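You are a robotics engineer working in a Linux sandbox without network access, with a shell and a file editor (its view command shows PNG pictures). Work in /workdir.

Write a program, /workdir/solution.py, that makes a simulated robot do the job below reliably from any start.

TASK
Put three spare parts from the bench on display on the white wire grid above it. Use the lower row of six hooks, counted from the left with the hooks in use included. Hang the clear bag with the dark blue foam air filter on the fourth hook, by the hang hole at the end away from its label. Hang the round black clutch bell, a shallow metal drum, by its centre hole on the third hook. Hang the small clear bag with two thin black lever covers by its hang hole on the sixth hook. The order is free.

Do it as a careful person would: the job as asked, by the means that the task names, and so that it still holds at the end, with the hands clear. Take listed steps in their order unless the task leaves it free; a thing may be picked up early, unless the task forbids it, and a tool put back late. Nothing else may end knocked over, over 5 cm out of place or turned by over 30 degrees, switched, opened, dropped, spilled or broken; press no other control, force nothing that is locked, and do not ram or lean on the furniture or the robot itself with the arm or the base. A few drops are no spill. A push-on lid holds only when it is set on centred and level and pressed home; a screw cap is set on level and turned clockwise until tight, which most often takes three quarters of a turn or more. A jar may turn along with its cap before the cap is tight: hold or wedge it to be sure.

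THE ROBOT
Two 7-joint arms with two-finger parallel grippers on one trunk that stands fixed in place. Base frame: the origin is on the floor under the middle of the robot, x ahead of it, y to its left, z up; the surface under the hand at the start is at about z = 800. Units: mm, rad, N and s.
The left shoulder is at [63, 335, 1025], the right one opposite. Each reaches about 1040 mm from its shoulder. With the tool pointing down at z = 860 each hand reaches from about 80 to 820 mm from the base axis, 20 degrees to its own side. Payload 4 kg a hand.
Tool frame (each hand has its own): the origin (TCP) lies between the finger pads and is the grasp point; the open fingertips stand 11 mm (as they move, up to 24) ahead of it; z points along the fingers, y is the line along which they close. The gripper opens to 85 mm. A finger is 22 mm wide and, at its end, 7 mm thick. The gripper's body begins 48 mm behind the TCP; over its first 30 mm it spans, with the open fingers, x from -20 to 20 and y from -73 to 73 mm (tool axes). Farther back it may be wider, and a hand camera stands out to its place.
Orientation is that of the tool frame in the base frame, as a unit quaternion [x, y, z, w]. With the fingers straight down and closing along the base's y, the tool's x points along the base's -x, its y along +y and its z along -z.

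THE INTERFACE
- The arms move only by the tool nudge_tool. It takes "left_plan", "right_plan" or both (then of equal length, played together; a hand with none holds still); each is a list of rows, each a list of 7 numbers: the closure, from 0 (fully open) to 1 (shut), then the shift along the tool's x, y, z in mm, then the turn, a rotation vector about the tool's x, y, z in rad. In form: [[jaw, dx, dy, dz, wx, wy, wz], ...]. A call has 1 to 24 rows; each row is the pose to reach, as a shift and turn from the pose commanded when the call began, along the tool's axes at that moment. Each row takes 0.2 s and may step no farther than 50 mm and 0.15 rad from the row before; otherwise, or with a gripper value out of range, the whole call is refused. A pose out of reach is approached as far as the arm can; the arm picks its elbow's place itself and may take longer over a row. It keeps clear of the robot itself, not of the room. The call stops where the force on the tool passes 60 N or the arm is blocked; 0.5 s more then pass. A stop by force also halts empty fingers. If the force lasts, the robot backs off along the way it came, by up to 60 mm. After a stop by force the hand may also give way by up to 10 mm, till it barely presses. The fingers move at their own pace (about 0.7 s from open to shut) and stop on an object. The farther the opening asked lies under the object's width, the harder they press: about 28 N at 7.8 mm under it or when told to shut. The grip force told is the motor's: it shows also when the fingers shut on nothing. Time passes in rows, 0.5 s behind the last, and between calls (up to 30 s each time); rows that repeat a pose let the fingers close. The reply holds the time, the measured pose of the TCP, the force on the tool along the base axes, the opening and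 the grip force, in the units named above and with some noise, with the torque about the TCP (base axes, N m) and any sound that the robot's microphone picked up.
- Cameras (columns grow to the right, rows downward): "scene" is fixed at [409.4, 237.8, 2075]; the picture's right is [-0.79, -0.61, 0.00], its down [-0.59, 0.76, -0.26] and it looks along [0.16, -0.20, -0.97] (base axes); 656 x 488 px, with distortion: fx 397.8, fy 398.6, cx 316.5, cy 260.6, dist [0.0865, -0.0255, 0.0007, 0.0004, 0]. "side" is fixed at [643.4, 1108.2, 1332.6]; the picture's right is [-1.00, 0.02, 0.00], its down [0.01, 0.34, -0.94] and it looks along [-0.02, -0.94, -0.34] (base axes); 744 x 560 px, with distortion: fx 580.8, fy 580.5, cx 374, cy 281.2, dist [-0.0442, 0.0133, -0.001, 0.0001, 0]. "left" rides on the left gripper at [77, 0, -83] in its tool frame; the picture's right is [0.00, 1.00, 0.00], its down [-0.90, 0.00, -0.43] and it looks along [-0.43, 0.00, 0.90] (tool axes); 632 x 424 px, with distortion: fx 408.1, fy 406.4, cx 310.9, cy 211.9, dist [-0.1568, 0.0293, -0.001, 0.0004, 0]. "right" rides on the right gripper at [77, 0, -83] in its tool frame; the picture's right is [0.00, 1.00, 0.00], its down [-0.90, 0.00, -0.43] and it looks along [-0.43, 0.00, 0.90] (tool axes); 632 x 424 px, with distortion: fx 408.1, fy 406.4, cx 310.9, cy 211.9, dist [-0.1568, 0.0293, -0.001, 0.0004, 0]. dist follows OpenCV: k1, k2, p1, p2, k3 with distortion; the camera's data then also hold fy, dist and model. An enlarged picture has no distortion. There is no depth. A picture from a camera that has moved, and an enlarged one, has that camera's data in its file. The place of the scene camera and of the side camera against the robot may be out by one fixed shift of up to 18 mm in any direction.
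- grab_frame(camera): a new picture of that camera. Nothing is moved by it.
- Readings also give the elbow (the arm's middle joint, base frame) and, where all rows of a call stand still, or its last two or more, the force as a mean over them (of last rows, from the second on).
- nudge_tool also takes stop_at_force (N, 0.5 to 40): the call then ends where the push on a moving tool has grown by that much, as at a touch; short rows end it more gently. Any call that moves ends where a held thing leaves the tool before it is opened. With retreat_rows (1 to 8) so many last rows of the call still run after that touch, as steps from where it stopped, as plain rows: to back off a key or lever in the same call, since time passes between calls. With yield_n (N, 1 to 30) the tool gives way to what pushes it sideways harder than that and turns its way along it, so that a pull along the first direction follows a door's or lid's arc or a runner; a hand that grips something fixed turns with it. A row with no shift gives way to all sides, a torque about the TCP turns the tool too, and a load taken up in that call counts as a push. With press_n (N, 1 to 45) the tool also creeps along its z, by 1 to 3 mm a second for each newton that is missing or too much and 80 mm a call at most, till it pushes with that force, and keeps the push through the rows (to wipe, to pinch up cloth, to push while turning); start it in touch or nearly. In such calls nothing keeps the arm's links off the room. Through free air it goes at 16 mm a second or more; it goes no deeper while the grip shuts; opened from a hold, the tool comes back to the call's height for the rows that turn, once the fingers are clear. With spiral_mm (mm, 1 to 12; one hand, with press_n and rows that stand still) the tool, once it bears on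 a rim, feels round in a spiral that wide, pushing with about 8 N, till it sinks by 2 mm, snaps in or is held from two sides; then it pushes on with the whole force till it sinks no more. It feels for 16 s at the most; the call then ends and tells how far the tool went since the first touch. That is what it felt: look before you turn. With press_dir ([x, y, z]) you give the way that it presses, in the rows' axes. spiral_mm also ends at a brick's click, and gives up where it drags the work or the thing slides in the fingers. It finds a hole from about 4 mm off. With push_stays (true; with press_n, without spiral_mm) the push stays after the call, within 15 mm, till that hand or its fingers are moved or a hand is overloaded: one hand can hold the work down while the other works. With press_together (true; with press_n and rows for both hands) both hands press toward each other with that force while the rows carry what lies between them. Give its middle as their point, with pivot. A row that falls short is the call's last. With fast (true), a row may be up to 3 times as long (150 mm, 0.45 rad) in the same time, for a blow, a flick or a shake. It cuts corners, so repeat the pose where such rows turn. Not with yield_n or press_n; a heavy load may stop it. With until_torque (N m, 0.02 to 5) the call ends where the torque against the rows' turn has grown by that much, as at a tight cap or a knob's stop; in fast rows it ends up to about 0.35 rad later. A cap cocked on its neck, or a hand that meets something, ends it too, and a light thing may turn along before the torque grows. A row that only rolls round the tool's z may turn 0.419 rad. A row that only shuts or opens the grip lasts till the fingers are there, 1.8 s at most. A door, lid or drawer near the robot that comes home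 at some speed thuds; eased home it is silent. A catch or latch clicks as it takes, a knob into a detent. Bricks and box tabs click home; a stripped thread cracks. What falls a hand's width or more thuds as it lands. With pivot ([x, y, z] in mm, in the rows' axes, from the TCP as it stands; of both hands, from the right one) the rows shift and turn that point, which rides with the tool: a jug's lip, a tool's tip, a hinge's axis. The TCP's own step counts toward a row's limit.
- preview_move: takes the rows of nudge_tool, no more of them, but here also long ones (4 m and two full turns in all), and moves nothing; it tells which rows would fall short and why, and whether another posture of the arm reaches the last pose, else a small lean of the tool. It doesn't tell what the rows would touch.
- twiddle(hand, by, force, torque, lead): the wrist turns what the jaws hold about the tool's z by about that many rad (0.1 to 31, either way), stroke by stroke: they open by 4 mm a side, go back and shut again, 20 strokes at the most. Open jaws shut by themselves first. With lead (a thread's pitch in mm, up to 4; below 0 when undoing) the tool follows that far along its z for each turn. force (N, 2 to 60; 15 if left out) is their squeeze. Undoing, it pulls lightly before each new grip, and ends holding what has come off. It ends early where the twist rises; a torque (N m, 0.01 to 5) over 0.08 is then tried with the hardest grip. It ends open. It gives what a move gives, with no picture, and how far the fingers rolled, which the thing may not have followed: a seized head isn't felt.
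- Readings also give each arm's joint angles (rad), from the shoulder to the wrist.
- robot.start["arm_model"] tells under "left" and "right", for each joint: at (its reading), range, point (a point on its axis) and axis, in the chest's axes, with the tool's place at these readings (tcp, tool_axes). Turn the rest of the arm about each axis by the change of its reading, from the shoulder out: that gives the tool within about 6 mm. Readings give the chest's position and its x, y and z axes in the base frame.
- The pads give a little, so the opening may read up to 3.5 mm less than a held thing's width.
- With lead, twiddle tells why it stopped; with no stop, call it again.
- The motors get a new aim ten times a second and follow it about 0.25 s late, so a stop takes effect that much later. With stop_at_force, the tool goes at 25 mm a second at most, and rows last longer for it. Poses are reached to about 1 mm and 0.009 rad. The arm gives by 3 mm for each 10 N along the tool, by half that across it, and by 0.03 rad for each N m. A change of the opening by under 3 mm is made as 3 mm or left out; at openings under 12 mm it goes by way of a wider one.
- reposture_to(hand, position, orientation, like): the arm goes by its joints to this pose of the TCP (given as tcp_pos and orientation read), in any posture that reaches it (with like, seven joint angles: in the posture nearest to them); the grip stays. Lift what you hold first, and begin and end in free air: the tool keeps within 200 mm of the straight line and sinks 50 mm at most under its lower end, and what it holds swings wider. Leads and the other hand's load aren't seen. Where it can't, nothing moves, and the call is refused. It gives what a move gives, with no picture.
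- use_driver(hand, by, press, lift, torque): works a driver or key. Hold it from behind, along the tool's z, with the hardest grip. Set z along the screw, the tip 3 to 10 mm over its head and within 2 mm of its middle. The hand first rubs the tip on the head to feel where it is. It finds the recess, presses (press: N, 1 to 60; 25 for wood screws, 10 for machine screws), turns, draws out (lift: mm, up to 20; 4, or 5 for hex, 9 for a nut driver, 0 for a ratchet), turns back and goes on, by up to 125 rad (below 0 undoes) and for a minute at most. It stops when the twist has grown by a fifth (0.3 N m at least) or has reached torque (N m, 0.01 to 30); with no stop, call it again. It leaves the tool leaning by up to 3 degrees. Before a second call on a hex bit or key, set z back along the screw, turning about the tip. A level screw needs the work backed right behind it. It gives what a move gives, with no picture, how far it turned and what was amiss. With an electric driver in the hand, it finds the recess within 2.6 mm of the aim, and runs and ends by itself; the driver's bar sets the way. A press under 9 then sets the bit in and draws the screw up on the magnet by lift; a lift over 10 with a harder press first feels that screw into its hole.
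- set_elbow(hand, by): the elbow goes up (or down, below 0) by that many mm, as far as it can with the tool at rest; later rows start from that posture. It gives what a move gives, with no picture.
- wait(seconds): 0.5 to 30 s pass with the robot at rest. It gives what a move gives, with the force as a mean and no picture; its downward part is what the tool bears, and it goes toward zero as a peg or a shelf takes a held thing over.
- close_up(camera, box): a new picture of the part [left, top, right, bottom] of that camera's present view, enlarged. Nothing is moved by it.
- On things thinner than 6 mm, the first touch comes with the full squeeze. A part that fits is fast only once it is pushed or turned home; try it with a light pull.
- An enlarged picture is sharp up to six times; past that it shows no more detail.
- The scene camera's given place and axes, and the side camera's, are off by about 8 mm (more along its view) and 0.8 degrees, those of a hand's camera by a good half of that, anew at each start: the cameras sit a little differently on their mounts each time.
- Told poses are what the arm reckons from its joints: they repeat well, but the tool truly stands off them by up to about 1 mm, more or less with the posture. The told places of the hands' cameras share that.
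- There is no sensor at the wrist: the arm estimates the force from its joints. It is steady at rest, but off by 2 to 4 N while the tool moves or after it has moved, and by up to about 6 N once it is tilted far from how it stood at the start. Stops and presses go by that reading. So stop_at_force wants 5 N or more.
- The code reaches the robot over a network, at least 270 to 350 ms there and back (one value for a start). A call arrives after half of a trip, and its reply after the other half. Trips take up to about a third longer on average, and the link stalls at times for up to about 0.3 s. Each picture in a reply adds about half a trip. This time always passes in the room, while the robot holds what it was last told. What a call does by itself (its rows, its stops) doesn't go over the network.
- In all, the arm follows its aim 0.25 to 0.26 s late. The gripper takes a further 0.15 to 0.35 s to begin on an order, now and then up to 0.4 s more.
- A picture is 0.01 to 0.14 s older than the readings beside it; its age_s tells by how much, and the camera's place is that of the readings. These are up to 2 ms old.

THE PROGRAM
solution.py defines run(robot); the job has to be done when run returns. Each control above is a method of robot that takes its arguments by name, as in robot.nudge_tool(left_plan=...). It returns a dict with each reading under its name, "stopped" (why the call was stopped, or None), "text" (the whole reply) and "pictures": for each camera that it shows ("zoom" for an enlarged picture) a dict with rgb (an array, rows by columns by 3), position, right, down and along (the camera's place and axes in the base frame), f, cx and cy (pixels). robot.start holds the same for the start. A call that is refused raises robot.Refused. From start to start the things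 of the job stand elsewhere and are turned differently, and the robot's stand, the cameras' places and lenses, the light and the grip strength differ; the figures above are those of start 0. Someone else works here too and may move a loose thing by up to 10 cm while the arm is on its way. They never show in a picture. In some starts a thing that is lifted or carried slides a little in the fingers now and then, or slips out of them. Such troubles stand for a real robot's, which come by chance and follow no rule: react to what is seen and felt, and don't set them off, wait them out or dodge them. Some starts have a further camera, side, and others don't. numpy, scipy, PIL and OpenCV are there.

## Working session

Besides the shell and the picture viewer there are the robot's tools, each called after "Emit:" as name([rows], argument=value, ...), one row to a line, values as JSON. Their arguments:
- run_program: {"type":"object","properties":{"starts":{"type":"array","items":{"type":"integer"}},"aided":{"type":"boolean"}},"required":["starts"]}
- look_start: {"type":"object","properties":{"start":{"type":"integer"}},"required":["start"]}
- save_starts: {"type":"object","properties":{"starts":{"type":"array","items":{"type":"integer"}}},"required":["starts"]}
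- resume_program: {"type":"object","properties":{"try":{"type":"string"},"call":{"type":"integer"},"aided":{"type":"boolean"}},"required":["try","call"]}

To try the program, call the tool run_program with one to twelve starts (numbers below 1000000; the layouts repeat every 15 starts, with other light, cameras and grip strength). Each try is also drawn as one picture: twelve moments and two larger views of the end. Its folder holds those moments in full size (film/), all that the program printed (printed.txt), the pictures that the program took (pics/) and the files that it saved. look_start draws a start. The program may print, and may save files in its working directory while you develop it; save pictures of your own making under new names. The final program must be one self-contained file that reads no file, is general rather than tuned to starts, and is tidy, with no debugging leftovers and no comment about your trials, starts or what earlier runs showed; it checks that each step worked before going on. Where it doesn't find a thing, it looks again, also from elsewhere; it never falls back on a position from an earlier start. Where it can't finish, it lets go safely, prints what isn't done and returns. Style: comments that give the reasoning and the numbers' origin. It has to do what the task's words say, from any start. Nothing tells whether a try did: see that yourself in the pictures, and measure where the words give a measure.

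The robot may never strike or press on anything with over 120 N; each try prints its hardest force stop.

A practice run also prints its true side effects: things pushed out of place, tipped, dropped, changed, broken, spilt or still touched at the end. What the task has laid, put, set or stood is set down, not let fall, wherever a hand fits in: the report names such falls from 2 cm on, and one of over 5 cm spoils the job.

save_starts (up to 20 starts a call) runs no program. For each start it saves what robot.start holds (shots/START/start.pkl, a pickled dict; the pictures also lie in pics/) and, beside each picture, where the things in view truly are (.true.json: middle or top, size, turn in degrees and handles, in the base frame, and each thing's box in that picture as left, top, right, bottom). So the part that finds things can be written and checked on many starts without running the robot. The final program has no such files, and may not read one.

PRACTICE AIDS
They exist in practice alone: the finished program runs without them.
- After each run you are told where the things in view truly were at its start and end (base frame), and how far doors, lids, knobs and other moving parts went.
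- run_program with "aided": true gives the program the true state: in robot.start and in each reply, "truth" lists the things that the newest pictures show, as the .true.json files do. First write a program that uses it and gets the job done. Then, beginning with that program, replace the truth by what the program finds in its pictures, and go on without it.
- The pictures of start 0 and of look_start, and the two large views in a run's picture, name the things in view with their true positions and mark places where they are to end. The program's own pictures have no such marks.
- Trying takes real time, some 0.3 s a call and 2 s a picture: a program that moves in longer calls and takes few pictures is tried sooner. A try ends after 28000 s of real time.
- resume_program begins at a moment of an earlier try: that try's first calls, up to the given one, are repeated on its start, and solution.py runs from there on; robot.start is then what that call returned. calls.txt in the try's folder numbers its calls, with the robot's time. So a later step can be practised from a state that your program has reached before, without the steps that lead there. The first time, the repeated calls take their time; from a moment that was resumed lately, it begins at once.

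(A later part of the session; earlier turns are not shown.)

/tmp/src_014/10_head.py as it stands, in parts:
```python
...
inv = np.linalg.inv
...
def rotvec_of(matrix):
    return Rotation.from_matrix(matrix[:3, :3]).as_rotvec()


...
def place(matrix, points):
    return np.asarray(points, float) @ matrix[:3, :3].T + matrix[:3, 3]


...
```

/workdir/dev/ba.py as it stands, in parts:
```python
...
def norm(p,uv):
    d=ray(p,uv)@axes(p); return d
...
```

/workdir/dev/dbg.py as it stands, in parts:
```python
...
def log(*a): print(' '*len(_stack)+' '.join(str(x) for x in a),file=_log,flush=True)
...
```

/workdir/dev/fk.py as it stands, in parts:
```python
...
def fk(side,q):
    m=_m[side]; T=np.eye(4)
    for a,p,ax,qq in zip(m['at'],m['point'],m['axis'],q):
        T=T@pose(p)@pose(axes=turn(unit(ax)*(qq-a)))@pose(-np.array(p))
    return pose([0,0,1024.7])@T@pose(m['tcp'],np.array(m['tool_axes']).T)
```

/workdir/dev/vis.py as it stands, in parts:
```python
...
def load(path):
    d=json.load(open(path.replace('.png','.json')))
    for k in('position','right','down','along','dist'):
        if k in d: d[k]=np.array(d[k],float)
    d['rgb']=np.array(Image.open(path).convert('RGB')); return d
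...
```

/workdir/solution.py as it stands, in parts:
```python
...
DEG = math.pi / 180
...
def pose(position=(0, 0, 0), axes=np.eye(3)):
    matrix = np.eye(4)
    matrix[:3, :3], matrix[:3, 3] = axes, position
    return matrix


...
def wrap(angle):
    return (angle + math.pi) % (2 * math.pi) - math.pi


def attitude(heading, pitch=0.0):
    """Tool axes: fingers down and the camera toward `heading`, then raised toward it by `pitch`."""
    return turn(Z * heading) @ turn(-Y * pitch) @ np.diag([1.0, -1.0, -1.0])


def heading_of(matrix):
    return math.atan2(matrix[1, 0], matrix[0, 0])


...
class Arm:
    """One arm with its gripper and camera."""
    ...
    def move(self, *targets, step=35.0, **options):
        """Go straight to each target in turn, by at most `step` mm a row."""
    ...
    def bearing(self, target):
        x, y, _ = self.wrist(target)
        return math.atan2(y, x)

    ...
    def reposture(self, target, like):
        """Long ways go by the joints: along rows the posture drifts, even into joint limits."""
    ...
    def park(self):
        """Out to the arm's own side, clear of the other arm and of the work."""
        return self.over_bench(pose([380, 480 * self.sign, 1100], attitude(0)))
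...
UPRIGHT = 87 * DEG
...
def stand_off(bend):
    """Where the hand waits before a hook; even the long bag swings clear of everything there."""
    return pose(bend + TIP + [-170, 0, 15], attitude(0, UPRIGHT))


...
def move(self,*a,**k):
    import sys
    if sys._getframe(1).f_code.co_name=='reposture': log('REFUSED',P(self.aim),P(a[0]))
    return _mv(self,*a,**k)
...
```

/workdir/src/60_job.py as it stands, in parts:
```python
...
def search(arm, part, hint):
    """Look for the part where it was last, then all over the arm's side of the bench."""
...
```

```bash
cd /workdir; ls shots | head -30; python3 - <<'E'
import json,glob
d=json.load(open(glob.glob('/workdir/shots/0/pics/*scene.true.json')[0]))
for t in (d if isinstance(d,list) else d.get('things',d)):
    print({k:v for k,v in t.items() if k not in('box',)})
E
grep -h REFUSED runs/022_*/log.txt | cut -c1-200
```

```text
0
1
10
11
12
13
14
2
3
4
5
6
7
8
9
{'name': 'air filter pack', 'centre': [546.0, 310.0, 808.0], 'size': [118.0, 220.0, 17.0], 'yaw': -90.0, 'tilt': 0, 'foot_top_z': [800.0, 817.0]}
{'name': 'fourth lower bench hook', 'top': [980.0, 75.0, 1130.0], 'size': [6.0, 100.0], 'yaw': -90.0}
{'name': 'clutch bell', 'centre': [331.0, 458.0, 812.0], 'size': [88.0, 87.0, 24.0], 'yaw': 50.0, 'tilt': 0, 'foot_top_z': [800.0, 824.0]}
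{'name': 'third lower bench hook', 'top': [980.0, 225.0, 1130.0], 'size': [6.0, 100.0], 'yaw': -90.0}
{'name': 'lever cover pack', 'centre': [322.0, -79.0, 808.0], 'size': [100.0, 145.0, 16.0], 'yaw': -111.0, 'tilt': 0, 'foot_top_z': [800.0, 816.0]}
{'name': 'sixth lower bench hook', 'top': [980.0, -225.0, 1130.0], 'size': [6.0, 100.0], 'yaw': -90.0}
  REFUSED [560.  310.4 990. ][180.    0.2   0. ] [ 750.5   74.2 1151.9][130.6   0.  123.9]
  REFUSED [323.  -77.5 990. ][-176.8   33.3   -0.4] [ 750.6 -225.8 1152.4][130.6   0.  123.9]
  REFUSED [559.9 310.1 990. ][179.9   0.5   0. ] [ 751.1   74.7 1151.7][130.6   0.  123.9]
  REFUSED [ 380. -480. 1100.][180.   0.   0.] [ 760.5 -228.  1150.2][130.6   0.  123.9]
REFUSED [ 750.7 -225.3 1152.2][130.6   0.  123.9] [ 380. -480. 1100.][180.   0.   0.]
  REFUSED [560.  285.3 990. ][179.9   6.5   0. ] [ 751.    75.2 1152.5][130.6   0.  123.9]
  REFUSED [514.8 257.4 990. ][   2.9 -179.9    0.2] [ 751.3   27.5 1153.2][130.6   0.  123.9]
  REFUSED [520.1 277.7 990. ][   5.  -179.9   -0. ] [ 750.8   24.8 1152. ][130.6   0.  123.9]
```

```bash
cd /workdir; python3 - <<'E'
import re,glob
for d in sorted(glob.glob('runs/022_*'),key=lambda s:int(s.split('start')[1])):
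    L=open(d+'/log.txt').read().split('\n')
    t=0;t0=None;line=''
    for l in L:
        m=re.search(r'\. (\w) t (\S+) \[(.*?)\]',l)
        if m:
            t=float(m[2]); w=float(re.search(r' w (\S+)',l)[1])
            if 'left the tool' in l and t0 is not None: line+=f' DROP@{t-t0:.1f}'
        if '= still_there' in l: t0=t; 
        m=re.search(r'= see_in_hand \[(.*?)\].*turn \[(.*?)\]',l)
        if m:
            h=[float(x) for x in m[1].split()]; line+=f' {t-t0:.0f}s({h[0]:.0f},{h[2]:.0f},{float(m[2].split()[1]):.0f}°)'
        if re.search(r'= (display|let_go)',l):
            if line and d[-3:] not in('117','118','119'): print(d[9:],line)
            line=''
E
grep -n "" runs/022_start121/log.txt | grep -B12 -A3 "left the tool" | tail -18 | cut -c1-220
```

```text
start3  6s(-28,18,-4°)
start3  6s(-28,14,-0°) 17s(-30,17,-2°) 21s(-30,17,-2°) 25s(-30,17,-2°)
start3  5s(4,16,-2°) 16s(4,16,-1°) 21s(4,16,-2°) 26s(4,16,-2°)
start3  6s(-0,23,1°) DROP@11.6
start3  5s(-4,28,-17°)
start3  5s(-5,29,-17°)
start3  6s(-6,29,-17°)
start3  5s(-6,29,-16°)
start3  5s(-6,29,-16°)
start3  5s(-5,29,-16°)
start3  6s(-6,29,-16°)
start3  6s(-6,29,-16°)
start3  6s(-8,30,-16°)
start3  5s(-9,30,-16°)
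start3  5s(-5,28,-15°)
start3  6s(-5,28,-15°)
start3  5s(-5,28,-15°)
start3  6s(-7,29,-15°)
start3  6s(-6,28,-15°)
start3  5s(-7,29,-15°)
start3  6s(-5,28,-15°)
start3  6s(-6,31,-18°)
start27  5s(-28,14,0°) 17s(-28,14,0°) 22s(-28,14,0°) 26s(-28,14,0°)
start27  5s(4,23,-2°)
start27  5s(3,16,-0°) 16s(-1,19,1°) 21s(-1,19,0°) 27s(-1,19,0°)
start27  6s(-1,24,0°) 16s(-1,24,0°) 21s(-8,24,2°) 22s(-8,24,2°) 27s(-8,24,2°)
start105  5s(-28,14,0°) 12s(-28,14,0°) 16s(-28,14,0°) 21s(-28,14,0°)
start105  5s(4,16,-0°) 16s(4,16,-0°) 19s(-3,19,1°) 21s(-3,19,1°) 27s(-3,19,1°)
start105  6s(-1,24,0°) 13s(-5,26,2°) 16s(-5,26,2°) 21s(-5,26,2°)
start112  6s(-28,18,-3°)
start112  6s(-28,14,0°) 13s(-29,18,-4°) 18s(-29,18,-4°) 22s(-29,18,-4°)
start112  5s(4,16,-1°) 15s(-1,18,-2°) 20s(-1,18,-2°) 26s(-1,18,-2°)
start112  6s(-1,23,0°) 17s(-6,28,1°) DROP@20.5
start120  5s(-28,21,-6°)
start120  6s(-28,14,0°) 17s(-28,17,-4°) 21s(-32,18,-4°) 22s(-32,18,-4°) 27s(-32,18,-4°)
start120  5s(5,16,-2°) 15s(5,16,-2°) 20s(5,16,-2°) 25s(5,16,-2°)
start120  5s(-0,24,0°) 18s(-0,27,-0°) 22s(-0,27,-0°) 26s(-0,27,-0°)
start121  6s(-28,14,0°) DROP@10.4
start121  5s(-28,14,0°) 13s(-28,14,0°) 17s(-28,14,0°) 22s(-31,14,0°)
start121  5s(4,16,-2°) 16s(4,16,-0°) 20s(4,16,-2°) 25s(4,16,-2°)
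start121  6s(-0,24,0°) DROP@16.0
start122  DROP@5.4
start122  5s(-28,14,0°) 16s(-28,14,0°) 20s(-28,14,0°) 24s(-28,14,0°)
start122  5s(4,16,-2°) 14s(4,16,-0°) 19s(4,16,-2°) 25s(4,16,-2°)
start122  5s(0,24,-0°) 16s(0,26,-0°) 20s(0,26,-0°) 24s(0,26,0°)
start123  5s(-28,14,0°) 17s(-28,16,-2°) 20s(-28,15,-2°) 24s(-28,16,-2°)
start123  DROP@4.5
start123  5s(4,16,-1°) 16s(3,20,0°) 19s(3,20,-0°) 25s(3,20,-0°)
start123  5s(-1,24,-1°) 16s(-1,24,-0°) 20s(-1,24,-0°) 24s(-1,24,0°)
start124  6s(-28,14,-0°) 17s(-28,14,0°) 21s(-28,14,0°) 25s(-28,14,0°)
start124  5s(4,26,-2°)
start124  5s(4,15,0°) 15s(-2,20,-4°) 19s(-6,19,0°) 21s(-6,18,1°) 27s(-6,18,1°)
start124  5s(-0,24,-0°) 15s(-0,24,-0°) 19s(-0,24,-0°) 24s(-0,24,-0°)
91:  . l t 125.6 [564.8 264.6 976.8] e [-0.4  3.   0.6] F [0.4, -0.2, -1.6] w 85.3 q 0.10 0.48 -0.03 1.46 0.02 1.14 -0.03  
--
303:   pic v065_Covers_still_there
304:   fit Covers [425.5  17.4 807.7][-0.3  0.1 -6.1] share 0.90 moved [0.9 0.2 0.1][ 0.   0.4 -0. ]
305:  = still_there [425.5  17.4 807.7][-0.3  0.1 -6.1]  cpu 0.1
306:  . r t 331.2 [426.1  17.3 830.2] e [ 0.  -0.1 -0.2] F [0.3, 1.0, -0.1] w 52.5 q 0.75 0.69 -0.02 1.60 0.01 0.84 -0.87  
307:  . r t 333.5 [426.1  17.3 830.2] e [-0.5  0.3  0.8] F [0.5, 1.5, 3.9] w 40.0 q 0.75 0.69 -0.02 1.60 0.01 0.85 -0.87  
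308:  . r t 335.2 [426.1  17.3 905.2] e [-0.1  0.2  0.8] F [-0.4, 2.1, -1.3] w 40.0 q 0.75 0.59 -0.02 1.51 0.01 1.04 -0.87  
309:   pic v066_Covers_see_in_hand
310:   fit Covers [425.8  17.5 881.6][-0.1  0.  -6.2] share 0.97 moved [ 0.3  0.  -0.4][-0.   0.1 -0.1]
311:   fit Covers [425.8  17.5 881.6][-0.1  0.  -6.2] share 0.97 moved [0.6 0.  0.7][-0.   0.1 -0.1]
312:  = see_in_hand [-0.5 -0.  23.6] hole [60.1  0.1 23.7] turn [-0.   0.1 -0.1] 
313: = pick [-0.5 -0.  23.6][180.    0.2   0.1]  cpu 0.4
314:  . r t 337.8 [426.1  17.3 990. ] e [-0.8  0.  -0.5] F [1.0, 1.2, -1.0] w 40.0 q 0.75 0.51 -0.02 1.37 0.01 1.27 -0.87  
315:  . r t 345.5 [ 750.3 -225.5 1151.7] e [ -6.2 152.5 -44. ] F [-0.1, -2.1, 2.5] w 0.0 q -0.22 0.71 -0.95 1.80 -0.55 -0.70 0.95 stopped (right hand): the held thing left the tool; the commanded pose is n ['heard: thud,
316:  EXC hang Trouble('it did not get to the grid')
317:  . r t 346.7 [ 744.1  -73.  1107.7] e [-0.7  2.5  0.3] F [-1.1, -1.8, 2.6] w 0.0 q -0.22 0.71 -0.95 1.80 -0.55 -0.70 0.94  
318:  . r t 348.8 [ 744.1  -73.  1107.7] e [-0.7  2.5  0.2] F [-0.8, -1.8, 2.5] w 52.5 q -0.22 0.71 -0.95 1.80 -0.55 -0.70 0.94  
```

```bash
cd /workdir; cat dev/fk.py; python3 - <<'E'
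import json,glob
for s in range(15):
    d=json.load(open(glob.glob(f'/workdir/shots/{s}/pics/*scene.true.json')[0]))
    d=d if isinstance(d,list) else d.get('things',d)
    print(s,[(t['name'][:5],t.get('centre',t.get('top'))[:2],t['yaw']+90) for t in d if 'hook' not in t['name'] or 'sixth' in t['name']])
E
```

```text
exec(open('/workdir/dev/use.py').read())
_m=pickle.load(open('/workdir/shots/0/start.pkl','rb'))['arm_model']
def fk(side,q):
    m=_m[side]; T=np.eye(4)
    for a,p,ax,qq in zip(m['at'],m['point'],m['axis'],q):
        T=T@pose(p)@pose(axes=turn(unit(ax)*(qq-a)))@pose(-np.array(p))
    return pose([0,0,1024.7])@T@pose(m['tcp'],np.array(m['tool_axes']).T)
0 [('air f', [546.0, 310.0], 0.0), ('clutc', [331.0, 458.0], 140.0), ('lever', [322.0, -79.0], -21.0), ('sixth', [980.0, -225.0], 0.0)]
1 [('air f', [498.0, 310.0], 0.0), ('clutc', [315.0, 276.0], 73.0), ('lever', [426.0, 17.0], -6.0), ('sixth', [980.0, -225.0], 0.0)]
2 [('air f', [625.0, 360.0], 0.0), ('clutc', [401.0, 407.0], -25.0), ('lever', [371.0, 181.0], 80.0), ('sixth', [1030.0, -175.0], 0.0)]
3 [('air f', [624.0, 269.0], 183.0), ('clutc', [305.0, 363.0], 253.0), ('lever', [383.0, 54.0], 9.0), ('sixth', [980.0, -275.0], 0.0)]
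4 [('air f', [517.0, 310.0], 0.0), ('clutc', [293.0, 363.0], 105.0), ('lever', [383.0, -109.0], 79.0), ('sixth', [980.0, -225.0], 0.0)]
5 [('air f', [621.0, 330.0], 0.0), ('clutc', [429.0, 431.0], 214.0), ('lever', [400.0, -109.0], 76.0), ('sixth', [980.0, -225.0], 0.0)]
6 [('air f', [623.0, 260.0], 0.0), ('clutc', [486.0, 42.0], -76.0), ('lever', [421.0, -134.0], 176.0), ('sixth', [1030.0, -275.0], 0.0)]
7 [('air f', [532.0, 310.0], 0.0), ('clutc', [340.0, 463.0], 135.0), ('lever', [350.0, -64.0], 38.0), ('sixth', [980.0, -225.0], 0.0)]
8 [('air f', [520.0, 360.0], 0.0), ('clutc', [312.0, 379.0], 161.0), ('lever', [430.0, 44.0], 259.0), ('sixth', [980.0, -175.0], 0.0)]
9 [('air f', [526.0, 260.0], 0.0), ('clutc', [380.0, 32.0], 254.0), ('lever', [316.0, -174.0], 259.0), ('sixth', [980.0, -275.0], 0.0), ('743 d', [567.0, 111.0], 7.0)]
10 [('air f', [521.0, 260.0], 0.0), ('clutc', [329.0, 297.0], -2.0), ('lever', [297.0, -284.0], 77.0), ('sixth', [980.0, -275.0], 0.0), ('743 d', [562.0, 111.0], 7.0)]
11 [('air f', [524.0, 310.0], 0.0), ('clutc', [317.0, 320.0], 43.0), ('lever', [353.0, 116.0], 57.0), ('sixth', [980.0, -225.0], 0.0)]
12 [('air f', [531.0, 360.0], 0.0), ('clutc', [379.0, 152.0], 7.0), ('lever', [436.0, -46.0], 75.0), ('sixth', [980.0, -175.0], 0.0), ('743 d', [572.0, 211.0], 7.0)]
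13 [('air f', [583.0, 310.0], 0.0), ('clutc', [312.0, 451.0], 161.0), ('lever', [356.0, -67.0], 75.0), ('sixth', [980.0, -225.0], 0.0)]
14 [('air f', [523.0, 310.0], 0.0), ('clutc', [308.0, 345.0], -20.0), ('lever', [434.0, -38.0], 199.0), ('sixth', [980.0, -225.0], 0.0), ('743 d', [564.0, 161.0], 7.0)]
```

```bash
cd /workdir; python3 - <<'E'
import re,glob,numpy as np
np.set_printoptions(linewidth=220,suppress=True,precision=2)
L=open('runs/022_start124/log.txt').read().split('\n')
prev={}; tp=0; n=0
for l in L:
    m=re.search(r'\. (\w) t (\S+) \[(.*?)\].* q ((?:\S+ ){7})',l)
    if m:
        t=float(m[2]); p=np.array(m[3].split(),float); q=np.array(m[4].split(),float)
        if m[1] in prev:
            p0,q0=prev[m[1]]
            if np.abs(q-q0).max()>0.8 and n<32: print(m[1],f'{t-tp:.1f}s',p0.round(),p.round(),f'd {np.linalg.norm(p-p0):.0f}','dq',(q-q0)); n+=1
        prev[m[1]]=p,q; tp=t
E
grep -A70 "Filter_still_there" runs/022_start118/log.txt | grep "^ *\. " | head -22 | cut -c1-170
```

```text
l 9.6s [ 700.   80. 1190.] [ 380.  480. 1100.] d 520 dq [-0.57 -0.64  1.03 -0.16  1.    2.77 -0.92]
r 8.7s [ 380. -480. 1100.] [ 700.   80. 1190.] d 651 dq [ 1.17  0.61 -0.47 -0.25 -1.24 -2.65  0.92]
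r 7.5s [ 700. -360. 1190.] [ 380. -480. 1100.] d 353 dq [ 0.25 -0.45  0.99 -0.4   0.72  2.06 -0.72]
l 15.1s [ 380.  480. 1100.] [ 760.   74. 1150.] d 559 dq [ 0.72  0.69 -0.64  0.12 -0.73 -2.69  0.61]
l 8.5s [ 750.   76. 1152.] [ 600.  280. 1130.] d 255 dq [ 0.24 -0.42  1.18 -0.54  0.63  2.59 -1.04]
l 9.0s [560. 292. 990.] [ 750.   76. 1153.] d 331 dq [-0.16  0.29 -1.11  0.34 -0.63 -2.51  1.03]
l 8.8s [ 750.   76. 1153.] [ 380.  480. 1100.] d 551 dq [-0.71 -0.67  0.66 -0.15  0.73  2.7  -0.6 ]
l 8.6s [ 380.  480. 1100.] [ 760.  224. 1150.] d 462 dq [ 0.22  0.74 -0.93  0.33 -0.51 -2.61  0.66]
l 1.8s [ 760.  224. 1150.] [ 812.  304. 1141.] d 95 dq [-0.1  -0.13  0.08 -0.38 -0.83  0.53  0.69]
l 8.2s [ 752.  226. 1151.] [ 600.  280. 1130.] d 163 dq [ 0.72 -0.44  1.41 -0.73  0.42  2.48 -1.04]
l 7.6s [290. 362. 990.] [ 750.  225. 1153.] d 507 dq [ 0.01  0.98 -0.95 -0.22 -0.44 -2.29  0.89]
l 2.8s [ 750.  225. 1153.] [ 865.  225. 1167.] d 116 dq [ 0.2  -0.02  0.1  -0.78 -1.03  0.35  0.99]
l 5.2s [ 913.  225. 1145.] [ 943.  225. 1131.] d 33 dq [-0.03  0.16  0.03  0.19  0.98 -0.05 -0.8 ]
l 9.3s [ 750.  225. 1153.] [ 380.  480. 1100.] d 452 dq [-0.29 -0.67  0.81 -0.36  0.54  2.59 -0.6 ]
r 8.6s [ 380. -480. 1100.] [ 760. -226. 1150.] d 460 dq [ 0.3   0.75 -0.85  0.33 -0.52 -2.62  0.71]
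r 9.1s [ 752. -224. 1151.] [ 600. -280. 1130.] d 164 dq [ 0.76 -0.52  1.54 -0.73  0.41  2.54 -1.14]
r 5.3s [ 400. -280. 1130.] [ 385. -109.  990.] d 221 dq [ 0.35  0.39 -0.13  0.01  0.04 -0.13  0.88]
r 7.7s [ 384. -108.  990.] [ 751. -225. 1152.] d 418 dq [-0.89  0.59 -1.    0.19 -0.57 -2.33  0.39]
r 8.6s [ 751. -225. 1152.] [ 380. -480. 1100.] d 453 dq [-0.2  -0.73  0.96 -0.35  0.53  2.62 -0.66]
  . l t 114.5 [611.3 309.9 842.5] e [-0.1 -0.2  0.3] F [1.2, -0.4, 2.0] w 85.0 q 0.17 0.77 0.24 1.41 -0.19 0.99 0.11  
  . l t 116.7 [611.3 309.9 806.5] e [ 0.5 -0.1 13.5] F [0.9, 0.7, 1.9] w 85.0 q 0.16 0.80 0.23 1.43 -0.20 0.93 0.12 stopped in row 5 (left hand): the force on the tool ch
  . l t 118.4 [611.8 309.8 821.3] e [-0.4 -0.1 -0.3] F [0.8, 0.1, 0.2] w 85.0 q 0.16 0.80 0.23 1.43 -0.20 0.94 0.12  
  . l t 120.7 [611.8 309.8 821.3] e [-0.4 -0.1  1.3] F [1.8, -0.5, 2.8] w 80.1 q 0.16 0.79 0.23 1.43 -0.20 0.94 0.12  
  . l t 122.5 [611.8 309.8 896.3] e [-0.6  0.3  0.1] F [0.7, 0.5, -0.5] w 80.1 q 0.17 0.70 0.24 1.34 -0.17 1.12 0.09  
  . l t 125.4 [560.  309.8 990. ] e [-0.6 -0.1 -0.1] F [1.0, 0.2, -1.1] w 80.1 q 0.19 0.50 0.25 1.39 -0.13 1.27 0.07  
  . l t 134.2 [ 750.6   74.2 1152.2] e [ 0.1 -0.2  0.4] F [0.1, -1.6, 1.1] w 80.1 q 0.01 0.80 -0.97 1.71 -0.70 -1.26 1.03  
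   . l t 136.9 [ 861.8   74.2 1076.3] e [ 0.1 -0.8 -0.6] F [-2.4, 0.6, 2.7] w 80.1 q 0.04 1.01 -0.91 1.37 -0.69 -1.02 1.18  
   . l t 138.3 [ 881.5   74.2 1072.9] e [ 0.2 -0.4  0.1] F [-1.8, -0.2, 1.1] w 80.1 q 0.04 1.04 -0.89 1.30 -0.69 -0.97 1.20  
   . l t 142.9 [ 903.9   74.3 1061.8] e [-0.  -0.1 -0. ] F [-2.3, -1.3, 1.5] w 80.1 q 0.06 1.08 -0.87 1.21 -0.68 -0.92 1.22  
  . l t 148.1 [ 946.5   74.2 1056.7] e [ 0.  -0.9 -0.3] F [-2.9, -0.8, 2.9] w 80.1 q 0.10 1.20 -0.83 1.06 -0.49 -0.90 1.13  
  . l t 150.0 [ 946.5   74.2 1056.7] e [ 0.  -0.7  0.4] F [-2.9, -0.7, 3.2] w 85.0 q 0.10 1.20 -0.83 1.06 -0.49 -0.90 1.13  
 . l t 151.9 [ 916.5   74.2 1058.1] e [ 0.  -0.6  0.5] F [0.1, -0.3, 2.1] w 85.0 q 0.07 1.15 -0.85 1.20 -0.48 -0.99 1.09  
  . l t 153.9 [ 781.4   74.2 1134.6] e [ 0.5  0.2 -0.2] F [-1.4, -0.7, 1.1] w 85.0 q -0.02 0.78 -1.03 1.47 -1.12 -1.02 1.43  
  . l t 155.2 [ 781.4   74.2 1134.6] e [-0.1 -0.2 -0.1] F [-1.4, 0.3, 1.2] w 85.0 q -0.02 0.78 -1.03 1.47 -1.12 -1.02 1.43  
 . l t 157.6 [ 750.6   74.2 1152.2] e [-0.2 -0.6 -0.1] F [-0.6, -0.4, 2.2] w 85.0 q 0.03 0.78 -0.94 1.72 -0.71 -1.24 1.01  
. l t 166.6 [ 380.  480. 1100.] e [0.1 0.1 0.7] F [1.3, 0.7, 0.0] w 85.0 q -0.71 0.11 -0.30 1.57 0.03 1.46 0.41  
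  . l t 175.3 [ 760.5  225.  1150.2] e [-0.2 -0.3  0.2] F [-0.7, -0.8, 1.7] w 85.0 q -0.47 0.86 -1.22 1.90 -0.49 -1.16 1.07  
  . l t 177.3 [ 811.7  305.  1140.9] e [ 0.1 -0.9  1.1] F [-1.3, 0.3, 0.3] w 85.0 q -0.58 0.73 -1.15 1.52 -1.31 -0.62 1.78  
  . l t 179.8 [ 811.7  145.  1140.9] e [ 0.3 -0.8 -0.3] F [-0.7, 1.0, 1.8] w 85.0 q -0.18 0.78 -1.09 1.39 -1.29 -0.90 1.67  
  . l t 182.7 [ 856.  279. 1112.] e [0.3 0.1 0.4] F [-1.5, -1.0, 1.3] w 85.0 q -0.45 0.84 -1.09 1.40 -1.25 -0.66 1.77  
  . l t 184.9 [ 861.7  224.  1148. ] e [0.2 0.3 0.2] F [-0.4, -0.1, 1.1] w 85.0 q -0.30 0.82 -1.08 1.27 -1.37 -0.74 1.87  
```

```bash
cd /workdir; cp -r src /tmp/src_022; cat > dev/exp5.py <<'E'

np.set_printoptions(linewidth=200,suppress=True,precision=2)
_l={}
_note=Arm.note
def note(self,r): _note(self,r); _l.update(r)
Arm.note=note
_f=open('log.txt','w')
def say(arm,tag,s=None):
    t=_l['t']; print(f"  {tag} dt {t-_l.get('tp',0):.1f} q {np.array(_l[arm.side+'_joint angles'])} el {np.array(_l[arm.side+'_elbow']).round()} {s or ''}"[:220],file=_f,flush=True); _l['tp']=t
def run(robot):
    arms={s:Arm(robot,s) for s in('left','right')}
    cases=[('left',546,310,0,75),('left',624,269,183,25),('left',305,363,0,225),('left',486,42,0,175),('right',322,-79,-21,-225),('right',371,181,80,-175),('right',421,-134,176,-275),('right',316,-174,259,-275),('right',297,-284,77,-275)]
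    for a in arms.values(): a.park()
    for swivel in (0,1):
      for side,x,y,h,yh in cases:
        arm=arms[side]
        arms['left' if side=='right' else 'right'].park() if _l.get('side')!=side else None
        _l['side']=side
        print(swivel,side,x,y,h,file=_f)
        A=pose([x,y,930],attitude(h*DEG))
        b=arm.bearing(A); roll=np.clip(wrap(heading_of(A)-b),-2.9,2.9)
        like=[-arm.sign*b,0.5,0,1.5,0,1.1,-arm.sign*roll] if not swivel else [-arm.sign*b-0.7,0.8,-0.9,1.6,0.6,1.4,np.clip(-arm.sign*roll+0.3,-2.9,2.9)]
        say(arm,'A',arm.reposture(pose(70*Z)@A,like)); say(arm,'A',arm.move(A))
        U=pose([680,(y+yh)/2,1040],attitude(0,UPRIGHT))
        A2=pose([x,y,960],attitude(0))
        if abs(wrap(h*DEG))>1.6: say(arm,'roll',arm.move(A2))
        say(arm,'U',arm.move(U,step=45))
        S=stand_off(np.array([931,yh,1128.]))
        say(arm,'S',arm.move(S,step=45))
        like=[-arm.sign*arm.bearing(S)-0.6,0.7,-1.0,1.7]+([-1.2,-0.9,1.7] if not swivel else [1.94,0.9,-1.44])
        say(arm,'R',arm.reposture(S,like))
E
cat src/*.py dev/exp5.py > solution.py
```

```text
(no output)
```

Emit:
run_program(starts=[0])

```text
start 0: the program ran to its end; ended at 512 s after 106 calls; force stops 0; side effects: none; picture: runs/023_start0/film.png
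truly, at the start (base frame, mm): air filter pack middle [546.0, 310.0, 808.0], turned -90.0 degrees; fourth lower bench hook top [980.0, 75.0, 1130.0], turned -90.0 degrees; clutch bell middle [331.0, 458.0, 812.0], turned 50.0 degrees; third lower bench hook top [980.0, 225.0, 1130.0], turned -90.0 degrees; lever cover pack middle [322.0, -79.0, 808.0], turned -111.0 degrees; sixth lower bench hook top [980.0, -225.0, 1130.0], turned -90.0 degrees
truly, at the end (base frame, mm): air filter pack middle [546.0, 310.0, 808.0], turned -90.0 degrees; fourth lower bench hook top [980.0, 75.0, 1130.0], turned -90.0 degrees; clutch bell middle [331.0, 458.0, 812.0], turned 50.0 degrees; third lower bench hook top [980.0, 225.0, 1130.0], turned -90.0 degrees; lever cover pack middle [322.0, -79.0, 808.0], turned -111.0 degrees; sixth lower bench hook top [980.0, -225.0, 1130.0], turned -90.0 degrees; degreaser spray bottle trigger middle [991.0, -305.0, 980.0], turned to -0.0 degrees (shut 0.0, open 20.0); hand grip pack middle [990.0, -225.0, 1337.0], turned -90.0 degrees; 790 drive belt pack middle [975.0, -75.0, 1048.0], turned -90.0 degrees; degreaser spray bottle middle [960.0, -305.0, 912.0], turned 180.0 degrees; front brake pad pack middle [557.0, 456.0, 805.0], turned -87.0 degrees; tester power switch middle [858.0, -442.0, 857.0], turned to -12.0 degrees (shut -12.0, open 12.0); bearing pack middle [549.0, 609.0, 806.0], turned -93.0 degrees; cloth hook middle [838.0, -275.0, 802.0], turned -139.0 degrees; indicator bulb middle [650.0, -476.0, 832.0], turned 180.0 degrees; microfibre cloth middle [690.0, -111.0, 805.0], its own corners [[679.0, -66.0, 808.0], [535.0, -234.0, 811.0], [822.0, -256.0, 804.0], [830.0, 30.0, 804.0]], 91% lying open
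truly, parts that move: plugs drawer slides from 0 (shut) to 330 (open) mm: 0 at the start, 0 to 0 on the way, 0 at the end; brakes drawer slides from 0 (shut) to 330 (open) mm: 0 at the start, 0 to 0 on the way, 0 at the end; sundries drawer slides from 0 (shut) to 330 (open) mm: 0 at the start, 0 to 0 on the way, 0 at the end; degreaser spray bottle trigger turns from 0 (shut) to 20 (open) degrees: -0 at the start, -0 to -0 on the way, -0 at the end; tester power switch turns from -12 (shut) to 12 (open) degrees: -12 at the start, -12 to -12 on the way, -12 at the end
```

```bash
cd /workdir; cat runs/023_start0/log.txt | awk '!(/^  A/ && ++n%2==1)' | cut -c1-130
```

```text
0 left 546 310 0
  A dt 1.2 q [ 0.03  0.52 -0.01  1.54  0.01  1.08 -0.05] el [ 270.  329. 1389.] 
  U dt 3.6 q [ 1.04  0.84  0.92  2.24 -0.27 -1.04 -0.53] el [ 225.   61. 1303.] 
  S dt 1.6 q [ 1.25  0.8   1.11  1.76 -0.48 -0.43 -0.29] el [ 165.   42. 1313.] 
  R dt 6.2 q [ 0.01  0.79 -0.96  1.72 -0.69 -1.25  1.03] el [ 357.  336. 1323.] 
0 left 624 269 183
  A dt 1.2 q [-0.1   0.74 -0.42  1.2   0.3   1.26  2.78] el [ 341.  365. 1336.] 
  roll dt 6.8 q [ 0.27  0.69  0.33  1.17 -0.21  1.32  0.04] el [ 320.  264. 1349.] 
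  U dt 3.6 q [ 1.14  0.85  0.89  2.17 -0.41 -0.95 -0.44] el [ 201.   44. 1300.] 
  S dt 1.8 q [ 1.31  0.86  1.12  1.66 -0.74 -0.34 -0.09] el [ 154.   20. 1294.] 
  R dt 7.0 q [ 0.04  1.02 -1.26  1.61 -0.58 -1.46  1.29] el [ 416.  328. 1249.] 
0 left 305 363 0
  A dt 1.2 q [-0.48  0.03 -0.36  2.25  0.02  0.86  0.12] el [  67.  340. 1445.] 
  U dt 3.8 q [ 0.06  0.63 -0.07  2.3  -0.12 -1.32  0.06] el [ 309.  320. 1364.] 
  S dt 2.3 q [ 0.21  0.46 -0.07  1.95 -0.37 -0.83  0.27] el [ 244.  296. 1402.] 
  R dt 4.8 q [-0.49  0.87 -1.27  1.93 -0.49 -1.19  1.11] el [ 336.  490. 1300.] 
0 left 486 42 0
  A dt 1.2 q [ 0.59  0.58 -0.01  1.44  0.01  1.12 -0.59] el [ 255.  206. 1377.] 
  U dt 3.8 q [ 1.45  1.43  1.6   2.11  0.17 -0.66 -1.56] el [ 122.  -83. 1080.] 
  S dt 1.6 q [ 1.22  1.13  1.66  1.92  0.45 -0.7  -1.53] el [ 203.  -26. 1197.] 
  R dt 9.0 q [-0.34  0.85 -1.19  1.87 -0.55 -1.24  1.08] el [ 351.  441. 1308.] 
0 right 322 -79 -21
  A dt 1.2 q [ 0.5   0.29 -0.32  1.94  0.11  0.93 -1.24] el [ 167. -278. 1428.] 
  U dt 3.8 q [ 0.46  0.67 -0.07  2.16  2.6   1.26 -2.95] el [ 296. -219. 1355.] 
  S dt 1.6 q [ 0.09  0.48 -0.24  1.94  2.73  0.86 -2.77] el [ 251. -319. 1399.] 
  R dt 12.7 q [-0.49  0.87 -1.26  1.93 -0.49 -1.19  1.09] el [ 335. -488. 1302.] 
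0 right 371 181 80
  A dt 1.2 q [ 1.14  0.78  0.26  1.07 -0.19  1.31  0.49] el [ 188.  -62. 1322.] 
  U dt 4.4 q [ 1.5   1.11  1.18  1.86 -0.77 -0.45 -0.38] el [  98.   48. 1205.] 
  S dt 1.8 q [ 1.07  0.68  1.05  1.92 -0.14 -0.62 -0.47] el [ 197. -100. 1350.] 
  R dt 7.0 q [-0.33  0.84 -1.19  1.87 -0.55 -1.24  1.08] el [ 351. -441. 1308.] 
0 right 421 -134 176
  A dt 1.2 q [ 0.34  0.38 -0.21  1.8   0.1   0.97  2.48] el [ 208. -283. 1416.] 
  roll dt 6.8 q [ 0.83  0.34  0.45  1.77 -0.17  1.07 -0.32] el [ 161. -228. 1420.] 
  U dt 3.7 q [ 1.16  1.03  1.23  2.26 -0.09 -1.02 -0.91] el [ 214.    1. 1234.] 
  S dt 2.3 q [ 0.96  0.78  1.3   2.01  0.28 -0.84 -0.94] el [ 239.  -91. 1321.] 
  R dt 8.4 q [-0.54  0.69 -1.02  1.96 -0.4  -0.99  0.81] el [ 282. -473. 1352.] 
0 right 316 -174 259
  A dt 1.2 q [ 0.18  0.16 -0.42  2.12  0.09  0.88 -2.41] el [ 126. -324. 1440.] 
  roll dt 3.8 q [-0.02  0.13 -0.62  2.05  0.09  0.98 -0.65] el [ 110. -338. 1443.] 
  U dt 4.6 q [-0.04  0.71 -0.5   2.24  2.78  1.39 -2.75] el [ 333. -346. 1345.] 
  S dt 1.6 q [-0.26  0.51 -0.56  1.97  2.83  0.88 -2.68] el [ 254. -388. 1394.] 
  R dt 11.3 q [-0.53  0.69 -1.02  1.96 -0.41 -0.99  0.82] el [ 282. -471. 1353.] 
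0 right 297 -284 77
  A dt 1.2 q [-0.2   0.02 -0.39  2.27  0.01  0.86  1.15] el [  65. -337. 1446.] 
  U dt 6.6 q [ 0.98  1.09  1.31  2.33 -3.06  1.24  2.09] el [ 277.  -23. 1214.] 
  S dt 2.2 q [ 1.    0.87  1.42  2.01 -2.8   0.87  2.04] el [ 246.  -63. 1292.] 
  R dt 9.5 q [-0.54  0.69 -1.02  1.96 -0.41 -0.98  0.82] el [ 281. -472. 1354.] 
1 left 546 310 0
  A dt 1.2 q [-0.23  0.57 -0.43  1.53  0.25  1.1  -0.25] el [ 277.  388. 1381.] 
  U dt 4.4 q [ 1.21  1.07  1.26  2.24 -0.08 -0.97 -0.95] el [ 200.  -14. 1223.] 
  S dt 1.6 q [ 1.33  0.96  1.36  1.77 -0.06 -0.36 -0.87] el [ 152.   -5. 1262.] 
  R dt 8.5 q [ 0.06  0.75 -0.86  1.71  2.41  1.21 -2.17] el [ 343.  320. 1337.] 
1 left 624 269 183
  A dt 1.2 q [-0.38  0.99 -1.19  1.19  0.89  1.48  2.42] el [ 380.  466. 1262.] 
  roll dt 7.6 q [-0.14  0.74 -0.52  1.14  0.35  1.35 -0.33] el [ 337.  377. 1338.] 
  U dt 5.2 q [ 1.38  1.38  1.57  2.18  0.12 -0.79 -1.47] el [ 152.  -74. 1100.] 
  S dt 2.5 q [ 1.4   1.13  1.53  1.66  0.37 -0.24 -1.49] el [ 137.  -45. 1199.] 
  R dt 9.0 q [ 0.18  0.79 -0.84  1.61  2.37  1.24 -2.11] el [ 353.  283. 1323.] 
1 left 305 363 0
  A dt 1.2 q [-0.44  0.04 -0.31  2.25  0.02  0.86  0.12] el [  69.  341. 1445.] 
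  U dt 3.5 q [-0.01  0.64 -0.16  2.3  -0.12 -1.33  0.12] el [ 311.  338. 1362.] 
  S dt 1.6 q [ 0.14  0.47 -0.16  1.95 -0.39 -0.85  0.33] el [ 248.  308. 1401.] 
  R dt 10.1 q [-0.48  0.83 -1.22  1.92  2.65  1.16 -2.09] el [ 328.  480. 1313.] 
1 left 486 42 0
  A dt 1.2 q [ 0.34  0.63 -0.43  1.43  0.27  1.15 -0.81] el [ 293.  254. 1367.] 
  U dt 4.0 q [ 0.66  0.69  0.07  2.08  2.48  1.19 -2.95] el [ 274.  170. 1350.] 
  S dt 2.3 q [ 0.4   0.49  0.02  1.9   2.62  0.83 -2.8 ] el [ 244.  258. 1396.] 
  R dt 4.3 q [-0.24  0.71 -0.97  1.87  2.55  1.12 -2.23] el [ 319.  402. 1348.] 
1 right 322 -79 -21
  A dt 1.2 q [ 0.18  0.37 -0.76  1.93  0.3   0.96 -1.45] el [ 209. -310. 1418.] 
  U dt 3.8 q [ 0.32  0.69 -0.28  2.15  2.59  1.33 -2.83] el [ 316. -252. 1350.] 
  S dt 1.6 q [ 0.09  0.47 -0.24  1.94  2.72  0.85 -2.77] el [ 250. -318. 1400.] 
  R dt 3.5 q [-0.48  0.84 -1.22  1.93  2.65  1.16 -2.08] el [ 329. -481. 1311.] 
1 right 371 181 80
  A dt 1.2 q [ 0.88  0.8  -0.3   1.06  0.23  1.31  0.24] el [ 255. -101. 1319.] 
  U dt 4.4 q [ 1.57  1.38  1.5   1.86 -0.06 -0.28 -1.32] el [  70.   84. 1099.] 
  S dt 2.5 q [ 1.22  0.99  1.5   1.93  0.28 -0.65 -1.23] el [ 194.    0. 1249.] 
  R dt 9.7 q [-0.24  0.7  -0.96  1.87  2.56  1.12 -2.24] el [ 319. -401. 1349.] 
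1 right 421 -134 176
  A dt 1.2 q [-0.03  0.48 -0.76  1.78  0.39  1.03  2.2 ] el [ 251. -343. 1399.] 
  roll dt 6.9 q [ 0.44  0.33 -0.07  1.75  0.02  1.06 -0.52] el [ 186. -277. 1423.] 
  U dt 4.8 q [ 1.25  1.36  1.57  2.26  0.14 -1.   -1.45] el [ 203.   58. 1106.] 
  S dt 2.3 q [ 1.02  1.1   1.67  2.01  0.46 -0.98 -1.47] el [ 268.  -15. 1211.] 
  R dt 12.1 q [-0.58  0.74 -1.11  1.96  2.72  1.02 -2.24] el [ 288. -489. 1340.] 
1 right 316 -174 259
  A dt 1.2 q [-0.4   0.35 -1.17  2.1   0.39  0.94 -2.75] el [ 183. -392. 1423.] 
  roll dt 3.8 q [-0.54  0.7  -1.71  2.04  0.73  1.29 -1.45] el [ 283. -478. 1350.] 
  U dt 3.6 q [-0.32  0.92 -0.95  2.23  2.81  1.53 -2.4 ] el [ 372. -441. 1284.] 
  S dt 1.6 q [-0.55  0.71 -1.06  1.96  2.73  1.   -2.28] el [ 285. -479. 1348.] 
  R dt 1.2 q [-0.58  0.74 -1.11  1.96  2.72  1.02 -2.24] el [ 289. -489. 1340.] 
1 right 297 -284 77
  A dt 1.3 q [-0.02  0.02 -0.21  2.27  0.01  0.86  1.15] el [  66. -336. 1446.] 
  U dt 6.4 q [ 0.98  1.09  1.3   2.33 -3.06  1.25  2.09] el [ 279.  -24. 1213.] 
  S dt 2.2 q [ 1.    0.87  1.42  2.01 -2.8   0.87  2.05] el [ 245.  -63. 1293.] 
  R dt 18.2 q [-0.57  0.73 -1.1   1.96  2.72  1.02 -2.24] el [ 289. -487. 1341.] 
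```

```bash
cd /workdir; cat > dev/path.py <<'E'
exec(open('/workdir/dev/fk.py').read())
np.set_printoptions(linewidth=220,suppress=True,precision=2)
def ik(side,T,like):
    def f(q):
        E=inv(T)@fk(side,q); return np.r_[E[:3,3],rotvec_of(E)*300,(q-like)*0.3]
    return least_squares(f,np.array(like,float)).x
BAG={'F':np.array([[x,y,14] for x in(-138,82) for y in(-59,59)]),'C':np.array([[x,y,24] for x in(-73,73) for y in(-50,50)]),'B':np.array([[x,y,16] for x in(-44,44) for y in(-44,44)])}
def path(side,q0,q1,k,n=40):
    out=[]
    for s in np.linspace(0,1,n+1):
        T=fk(side,q0+(q1-q0)*s); out.append([*T[:3,3],math.acos(-T[2,2])/DEG,place(T,BAG[k])[:,2].min(),place(T,BAG[k])[:,0].max(),math.acos(T[2,0])/DEG])
    return np.array(out)
cases=[('left','F',546,310,0,75),('left','F',653,360,0,125),('left','F',596,269,183,25),('left','F',740,200,40,25),('left','B',305,363,0,225),('left','B',331,458,0,225),('left','B',486,42,0,175),('right','C',322,-79,-21,-225),('right','C',371,181,80,-175),('right','C',421,-134,176,-275),('right','C',316,-174,259,-275),('right','C',297,-284,77,-275),('right','C',740,-150,77,-275)]
def start(side,x,y,z,h):
    sg=1 if side=='left' else -1
    b=math.atan2(y-335*sg,x-63); A=pose([x,y,z],attitude(h*DEG)); roll=np.clip(wrap(h*DEG-b),-2.9,2.9)
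    return sg,b,ik(side,A,[-sg*b,0.5,0,1.5,0,1.1,-sg*roll])
E
cat > /tmp/p1.py <<'E'
exec(open('/workdir/dev/path.py').read())
for zU,rU in((1050,610),(1130,600),(1200,580)):
  print('zU',zU,rU)
  for side,k,x,y,h,yh in cases:
    sg,b,q0=start(side,x,y,905,h)
    bb=sg*np.clip(sg*b,-0.5,0.05)
    U=pose(np.array([63,335*sg,0])+[rU*math.cos(bb),rU*math.sin(bb),zU],attitude(bb,87*DEG))
    q1=ik(side,U,[-sg*bb,0.5,0,2.2,0,-1.1,0])
    p=path(side,q0,q1,k)
    S=pose([750,yh,1152],attitude(0,87*DEG)); bs=math.atan2(yh-335*sg,750-310-63)
    q2=ik(side,S,[-sg*bs-0.6,0.7,-1.0,1.7,-1.2,-0.9,1.7]); p2=path(side,q1,q2,k)
    at=lambda a:p[np.argmax(p[:,3]>=a),:3].round().astype(int)
    print(k,x,y,h,'dq',np.abs(q1-q0).max().round(1),'q4',q1[3].round(2),'30°',at(30),'60°',at(60),'low',p[:,4].min().round(),'| 2nd dq',np.abs(q2-q1).max().round(1),'pitch',p2[:,3].min().round(),p2[:,3].max().round(),'xmax',p2[:,5].max().round(),'low',p2[:,4].min().round())
E
python3 /tmp/p1.py
```

```text
zU 1050 610Traceback (most recent call last):
  File "/tmp/p1.py", line 9, in <module>
    p=path(side,q0,q1,k)
  File "<string>", line 11, in path
ValueError: math domain error
```

```bash
cd /workdir; sed -i 's/math.acos(-T\[2,2\])/math.acos(np.clip(-T[2,2],-1,1))/; s/math.acos(T\[2,0\])/math.acos(np.clip(T[2,0],-1,1))/' dev/path.py; python3 /tmp/p1.py
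```

```text
zU 1050 610
F 546 310 0 dq 2.3 q4 2.33 30° [652 308 878] 60° [699 305 943] low 790.0 | 2nd dq 1.1 pitch 87.0 94.0 xmax 768.0 low 911.0
F 653 360 0 dq 2.5 q4 2.33 30° [734 369 872] 60° [741 368 936] low 781.0 | 2nd dq 1.1 pitch 87.0 92.0 xmax 768.0 low 911.0
F 596 269 183 dq 3.0 q4 2.33 30° [688 260 875] 60° [715 257 939] low 817.0 | 2nd dq 1.1 pitch 87.0 96.0 xmax 773.0 low 911.0
F 740 200 40 dq 2.9 q4 2.33 30° [824 193 868] 60° [790 199 927] low 768.0 | 2nd dq 1.1 pitch 87.0 96.0 xmax 768.0 low 911.0
B 305 363 0 dq 2.1 q4 2.33 30° [490 378 899] 60° [624 377 963] low 860.0 | 2nd dq 1.3 pitch 87.0 88.0 xmax 768.0 low 1002.0
B 331 458 0 dq 2.1 q4 2.33 30° [504 473 893] 60° [632 432 958] low 851.0 | 2nd dq 1.3 pitch 87.0 88.0 xmax 768.0 low 1002.0
B 486 42 0 dq 2.4 q4 2.34 30° [581   9 876] 60° [623  10 941] low 834.0 | 2nd dq 1.2 pitch 87.0 90.0 xmax 768.0 low 1005.0
C 322 -79 -21 dq 2.1 q4 2.34 30° [459 -18 887] 60° [563  -8 952] low 822.0 | 2nd dq 1.3 pitch 87.0 88.0 xmax 778.0 low 972.0
C 371 181 80 dq 2.5 q4 2.34 30° [518 170 871] 60° [606  80 935] low 808.0 | 2nd dq 1.2 pitch 87.0 90.0 xmax 778.0 low 976.0
C 421 -134 176 dq 2.6 q4 2.34 30° [536 -76 884] 60° [601 -42 948] low 830.0 | 2nd dq 1.3 pitch 85.0 87.0 xmax 778.0 low 960.0
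C 316 -174 259 dq 2.3 q4 2.34 30° [464 -98 893] 60° [567 -50 957] low 842.0 | 2nd dq 1.3 pitch 85.0 87.0 xmax 778.0 low 960.0
C 297 -284 77 dq 2.1 q4 2.33 30° [ 481 -249  900] 60° [ 612 -219  963] low 835.0 | 2nd dq 1.3 pitch 85.0 87.0 xmax 778.0 low 960.0
C 740 -150 77 dq 3.0 q4 2.33 30° [ 832 -137  868] 60° [ 793 -147  926] low 800.0 | 2nd dq 1.3 pitch 85.0 87.0 xmax 778.0 low 960.0
zU 1130 600
F 546 310 0 dq 2.0 q4 2.29 30° [643 309 919] 60° [ 688  306 1012] low 837.0 | 2nd dq 1.1 pitch 87.0 95.0 xmax 768.0 low 991.0
F 653 360 0 dq 2.2 q4 2.29 30° [724 368 920] 60° [ 730  368 1012] low 837.0 | 2nd dq 1.1 pitch 87.0 93.0 xmax 768.0 low 991.0
F 596 269 183 dq 3.0 q4 2.29 30° [678 262 920] 60° [ 704  259 1012] low 858.0 | 2nd dq 1.1 pitch 87.0 96.0 xmax 772.0 low 991.0
F 740 200 40 dq 2.6 q4 2.3 30° [814 196 926] 60° [ 779  202 1015] low 838.0 | 2nd dq 1.1 pitch 87.0 96.0 xmax 768.0 low 991.0
B 305 363 0 dq 1.8 q4 2.29 30° [480 378 925] 60° [ 610  377 1018] low 877.0 | 2nd dq 1.2 pitch 87.0 88.0 xmax 768.0 low 1062.0
B 331 458 0 dq 1.8 q4 2.29 30° [495 470 923] 60° [ 619  430 1015] low 873.0 | 2nd dq 1.2 pitch 87.0 88.0 xmax 768.0 low 1062.0
B 486 42 0 dq 2.1 q4 2.3 30° [573  14 919] 60° [ 614   16 1012] low 870.0 | 2nd dq 1.2 pitch 87.0 91.0 xmax 768.0 low 1079.0
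C 322 -79 -21 dq 1.9 q4 2.3 30° [452 -24 921] 60° [ 553  -15 1013] low 853.0 | 2nd dq 1.2 pitch 87.0 88.0 xmax 778.0 low 1033.0
C 371 181 80 dq 2.2 q4 2.3 30° [511 163 921] 60° [ 597   72 1012] low 854.0 | 2nd dq 1.2 pitch 87.0 91.0 xmax 778.0 low 1050.0
C 421 -134 176 dq 2.6 q4 2.3 30° [527 -81 920] 60° [ 591  -48 1012] low 856.0 | 2nd dq 1.3 pitch 86.0 87.0 xmax 778.0 low 1012.0
C 316 -174 259 dq 2.3 q4 2.3 30° [ 455 -103  923] 60° [ 556  -57 1015] low 862.0 | 2nd dq 1.3 pitch 86.0 87.0 xmax 778.0 low 1012.0
C 297 -284 77 dq 1.8 q4 2.3 30° [ 471 -251  926] 60° [ 599 -222 1018] low 858.0 | 2nd dq 1.3 pitch 86.0 87.0 xmax 778.0 low 1012.0
C 740 -150 77 dq 2.7 q4 2.3 30° [ 821 -140  928] 60° [ 782 -150 1017] low 860.0 | 2nd dq 1.3 pitch 86.0 87.0 xmax 778.0 low 1012.0
zU 1200 580
F 546 310 0 dq 1.8 q4 2.24 30° [633 310 955] 60° [ 671  308 1071] low 868.0 | 2nd dq 1.1 pitch 87.0 95.0 xmax 768.0 low 1013.0
F 653 360 0 dq 2.0 q4 2.24 30° [713 369 962] 60° [ 713  368 1079] low 873.0 | 2nd dq 1.1 pitch 87.0 93.0 xmax 768.0 low 1013.0
F 596 269 183 dq 3.0 q4 2.24 30° [668 264 958] 60° [ 687  262 1075] low 882.0 | 2nd dq 1.1 pitch 87.0 97.0 xmax 770.0 low 1013.0
F 740 200 40 dq 2.3 q4 2.24 30° [801 199 976] 60° [ 760  207 1092] low 882.0 | 2nd dq 1.1 pitch 87.0 97.0 xmax 768.0 low 1013.0
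B 305 363 0 dq 1.5 q4 2.24 30° [471 377 948] 60° [ 595  376 1065] low 885.0 | 2nd dq 1.2 pitch 87.0 89.0 xmax 768.0 low 1097.0
B 331 458 0 dq 1.5 q4 2.24 30° [486 468 948] 60° [ 604  428 1065] low 884.0 | 2nd dq 1.2 pitch 87.0 89.0 xmax 768.0 low 1097.0
B 486 42 0 dq 1.8 q4 2.25 30° [565  21 957] 60° [ 600   25 1073] low 887.0 | 2nd dq 1.2 pitch 87.0 91.0 xmax 768.0 low 1107.0
C 322 -79 -21 dq 1.6 q4 2.25 30° [445 -30 950] 60° [ 541  -24 1067] low 872.0 | 2nd dq 1.2 pitch 87.0 89.0 xmax 778.0 low 1068.0
C 371 181 80 dq 2.0 q4 2.25 30° [505 154 963] 60° [ 584   61 1079] low 878.0 | 2nd dq 1.2 pitch 87.0 91.0 xmax 778.0 low 1078.0
C 421 -134 176 dq 2.6 q4 2.25 30° [520 -86 952] 60° [ 577  -57 1068] low 873.0 | 2nd dq 1.3 pitch 86.0 87.0 xmax 778.0 low 1046.0
C 316 -174 259 dq 2.3 q4 2.25 30° [ 448 -108  949] 60° [ 542  -65 1065] low 873.0 | 2nd dq 1.3 pitch 86.0 87.0 xmax 778.0 low 1046.0
C 297 -284 77 dq 1.5 q4 2.24 30° [ 462 -253  948] 60° [ 584 -226 1065] low 871.0 | 2nd dq 1.3 pitch 86.0 87.0 xmax 778.0 low 1046.0
C 740 -150 77 dq 2.4 q4 2.24 30° [ 809 -144  980] 60° [ 763 -157 1095] low 881.0 | 2nd dq 1.3 pitch 86.0 87.0 xmax 778.0 low 1046.0
```

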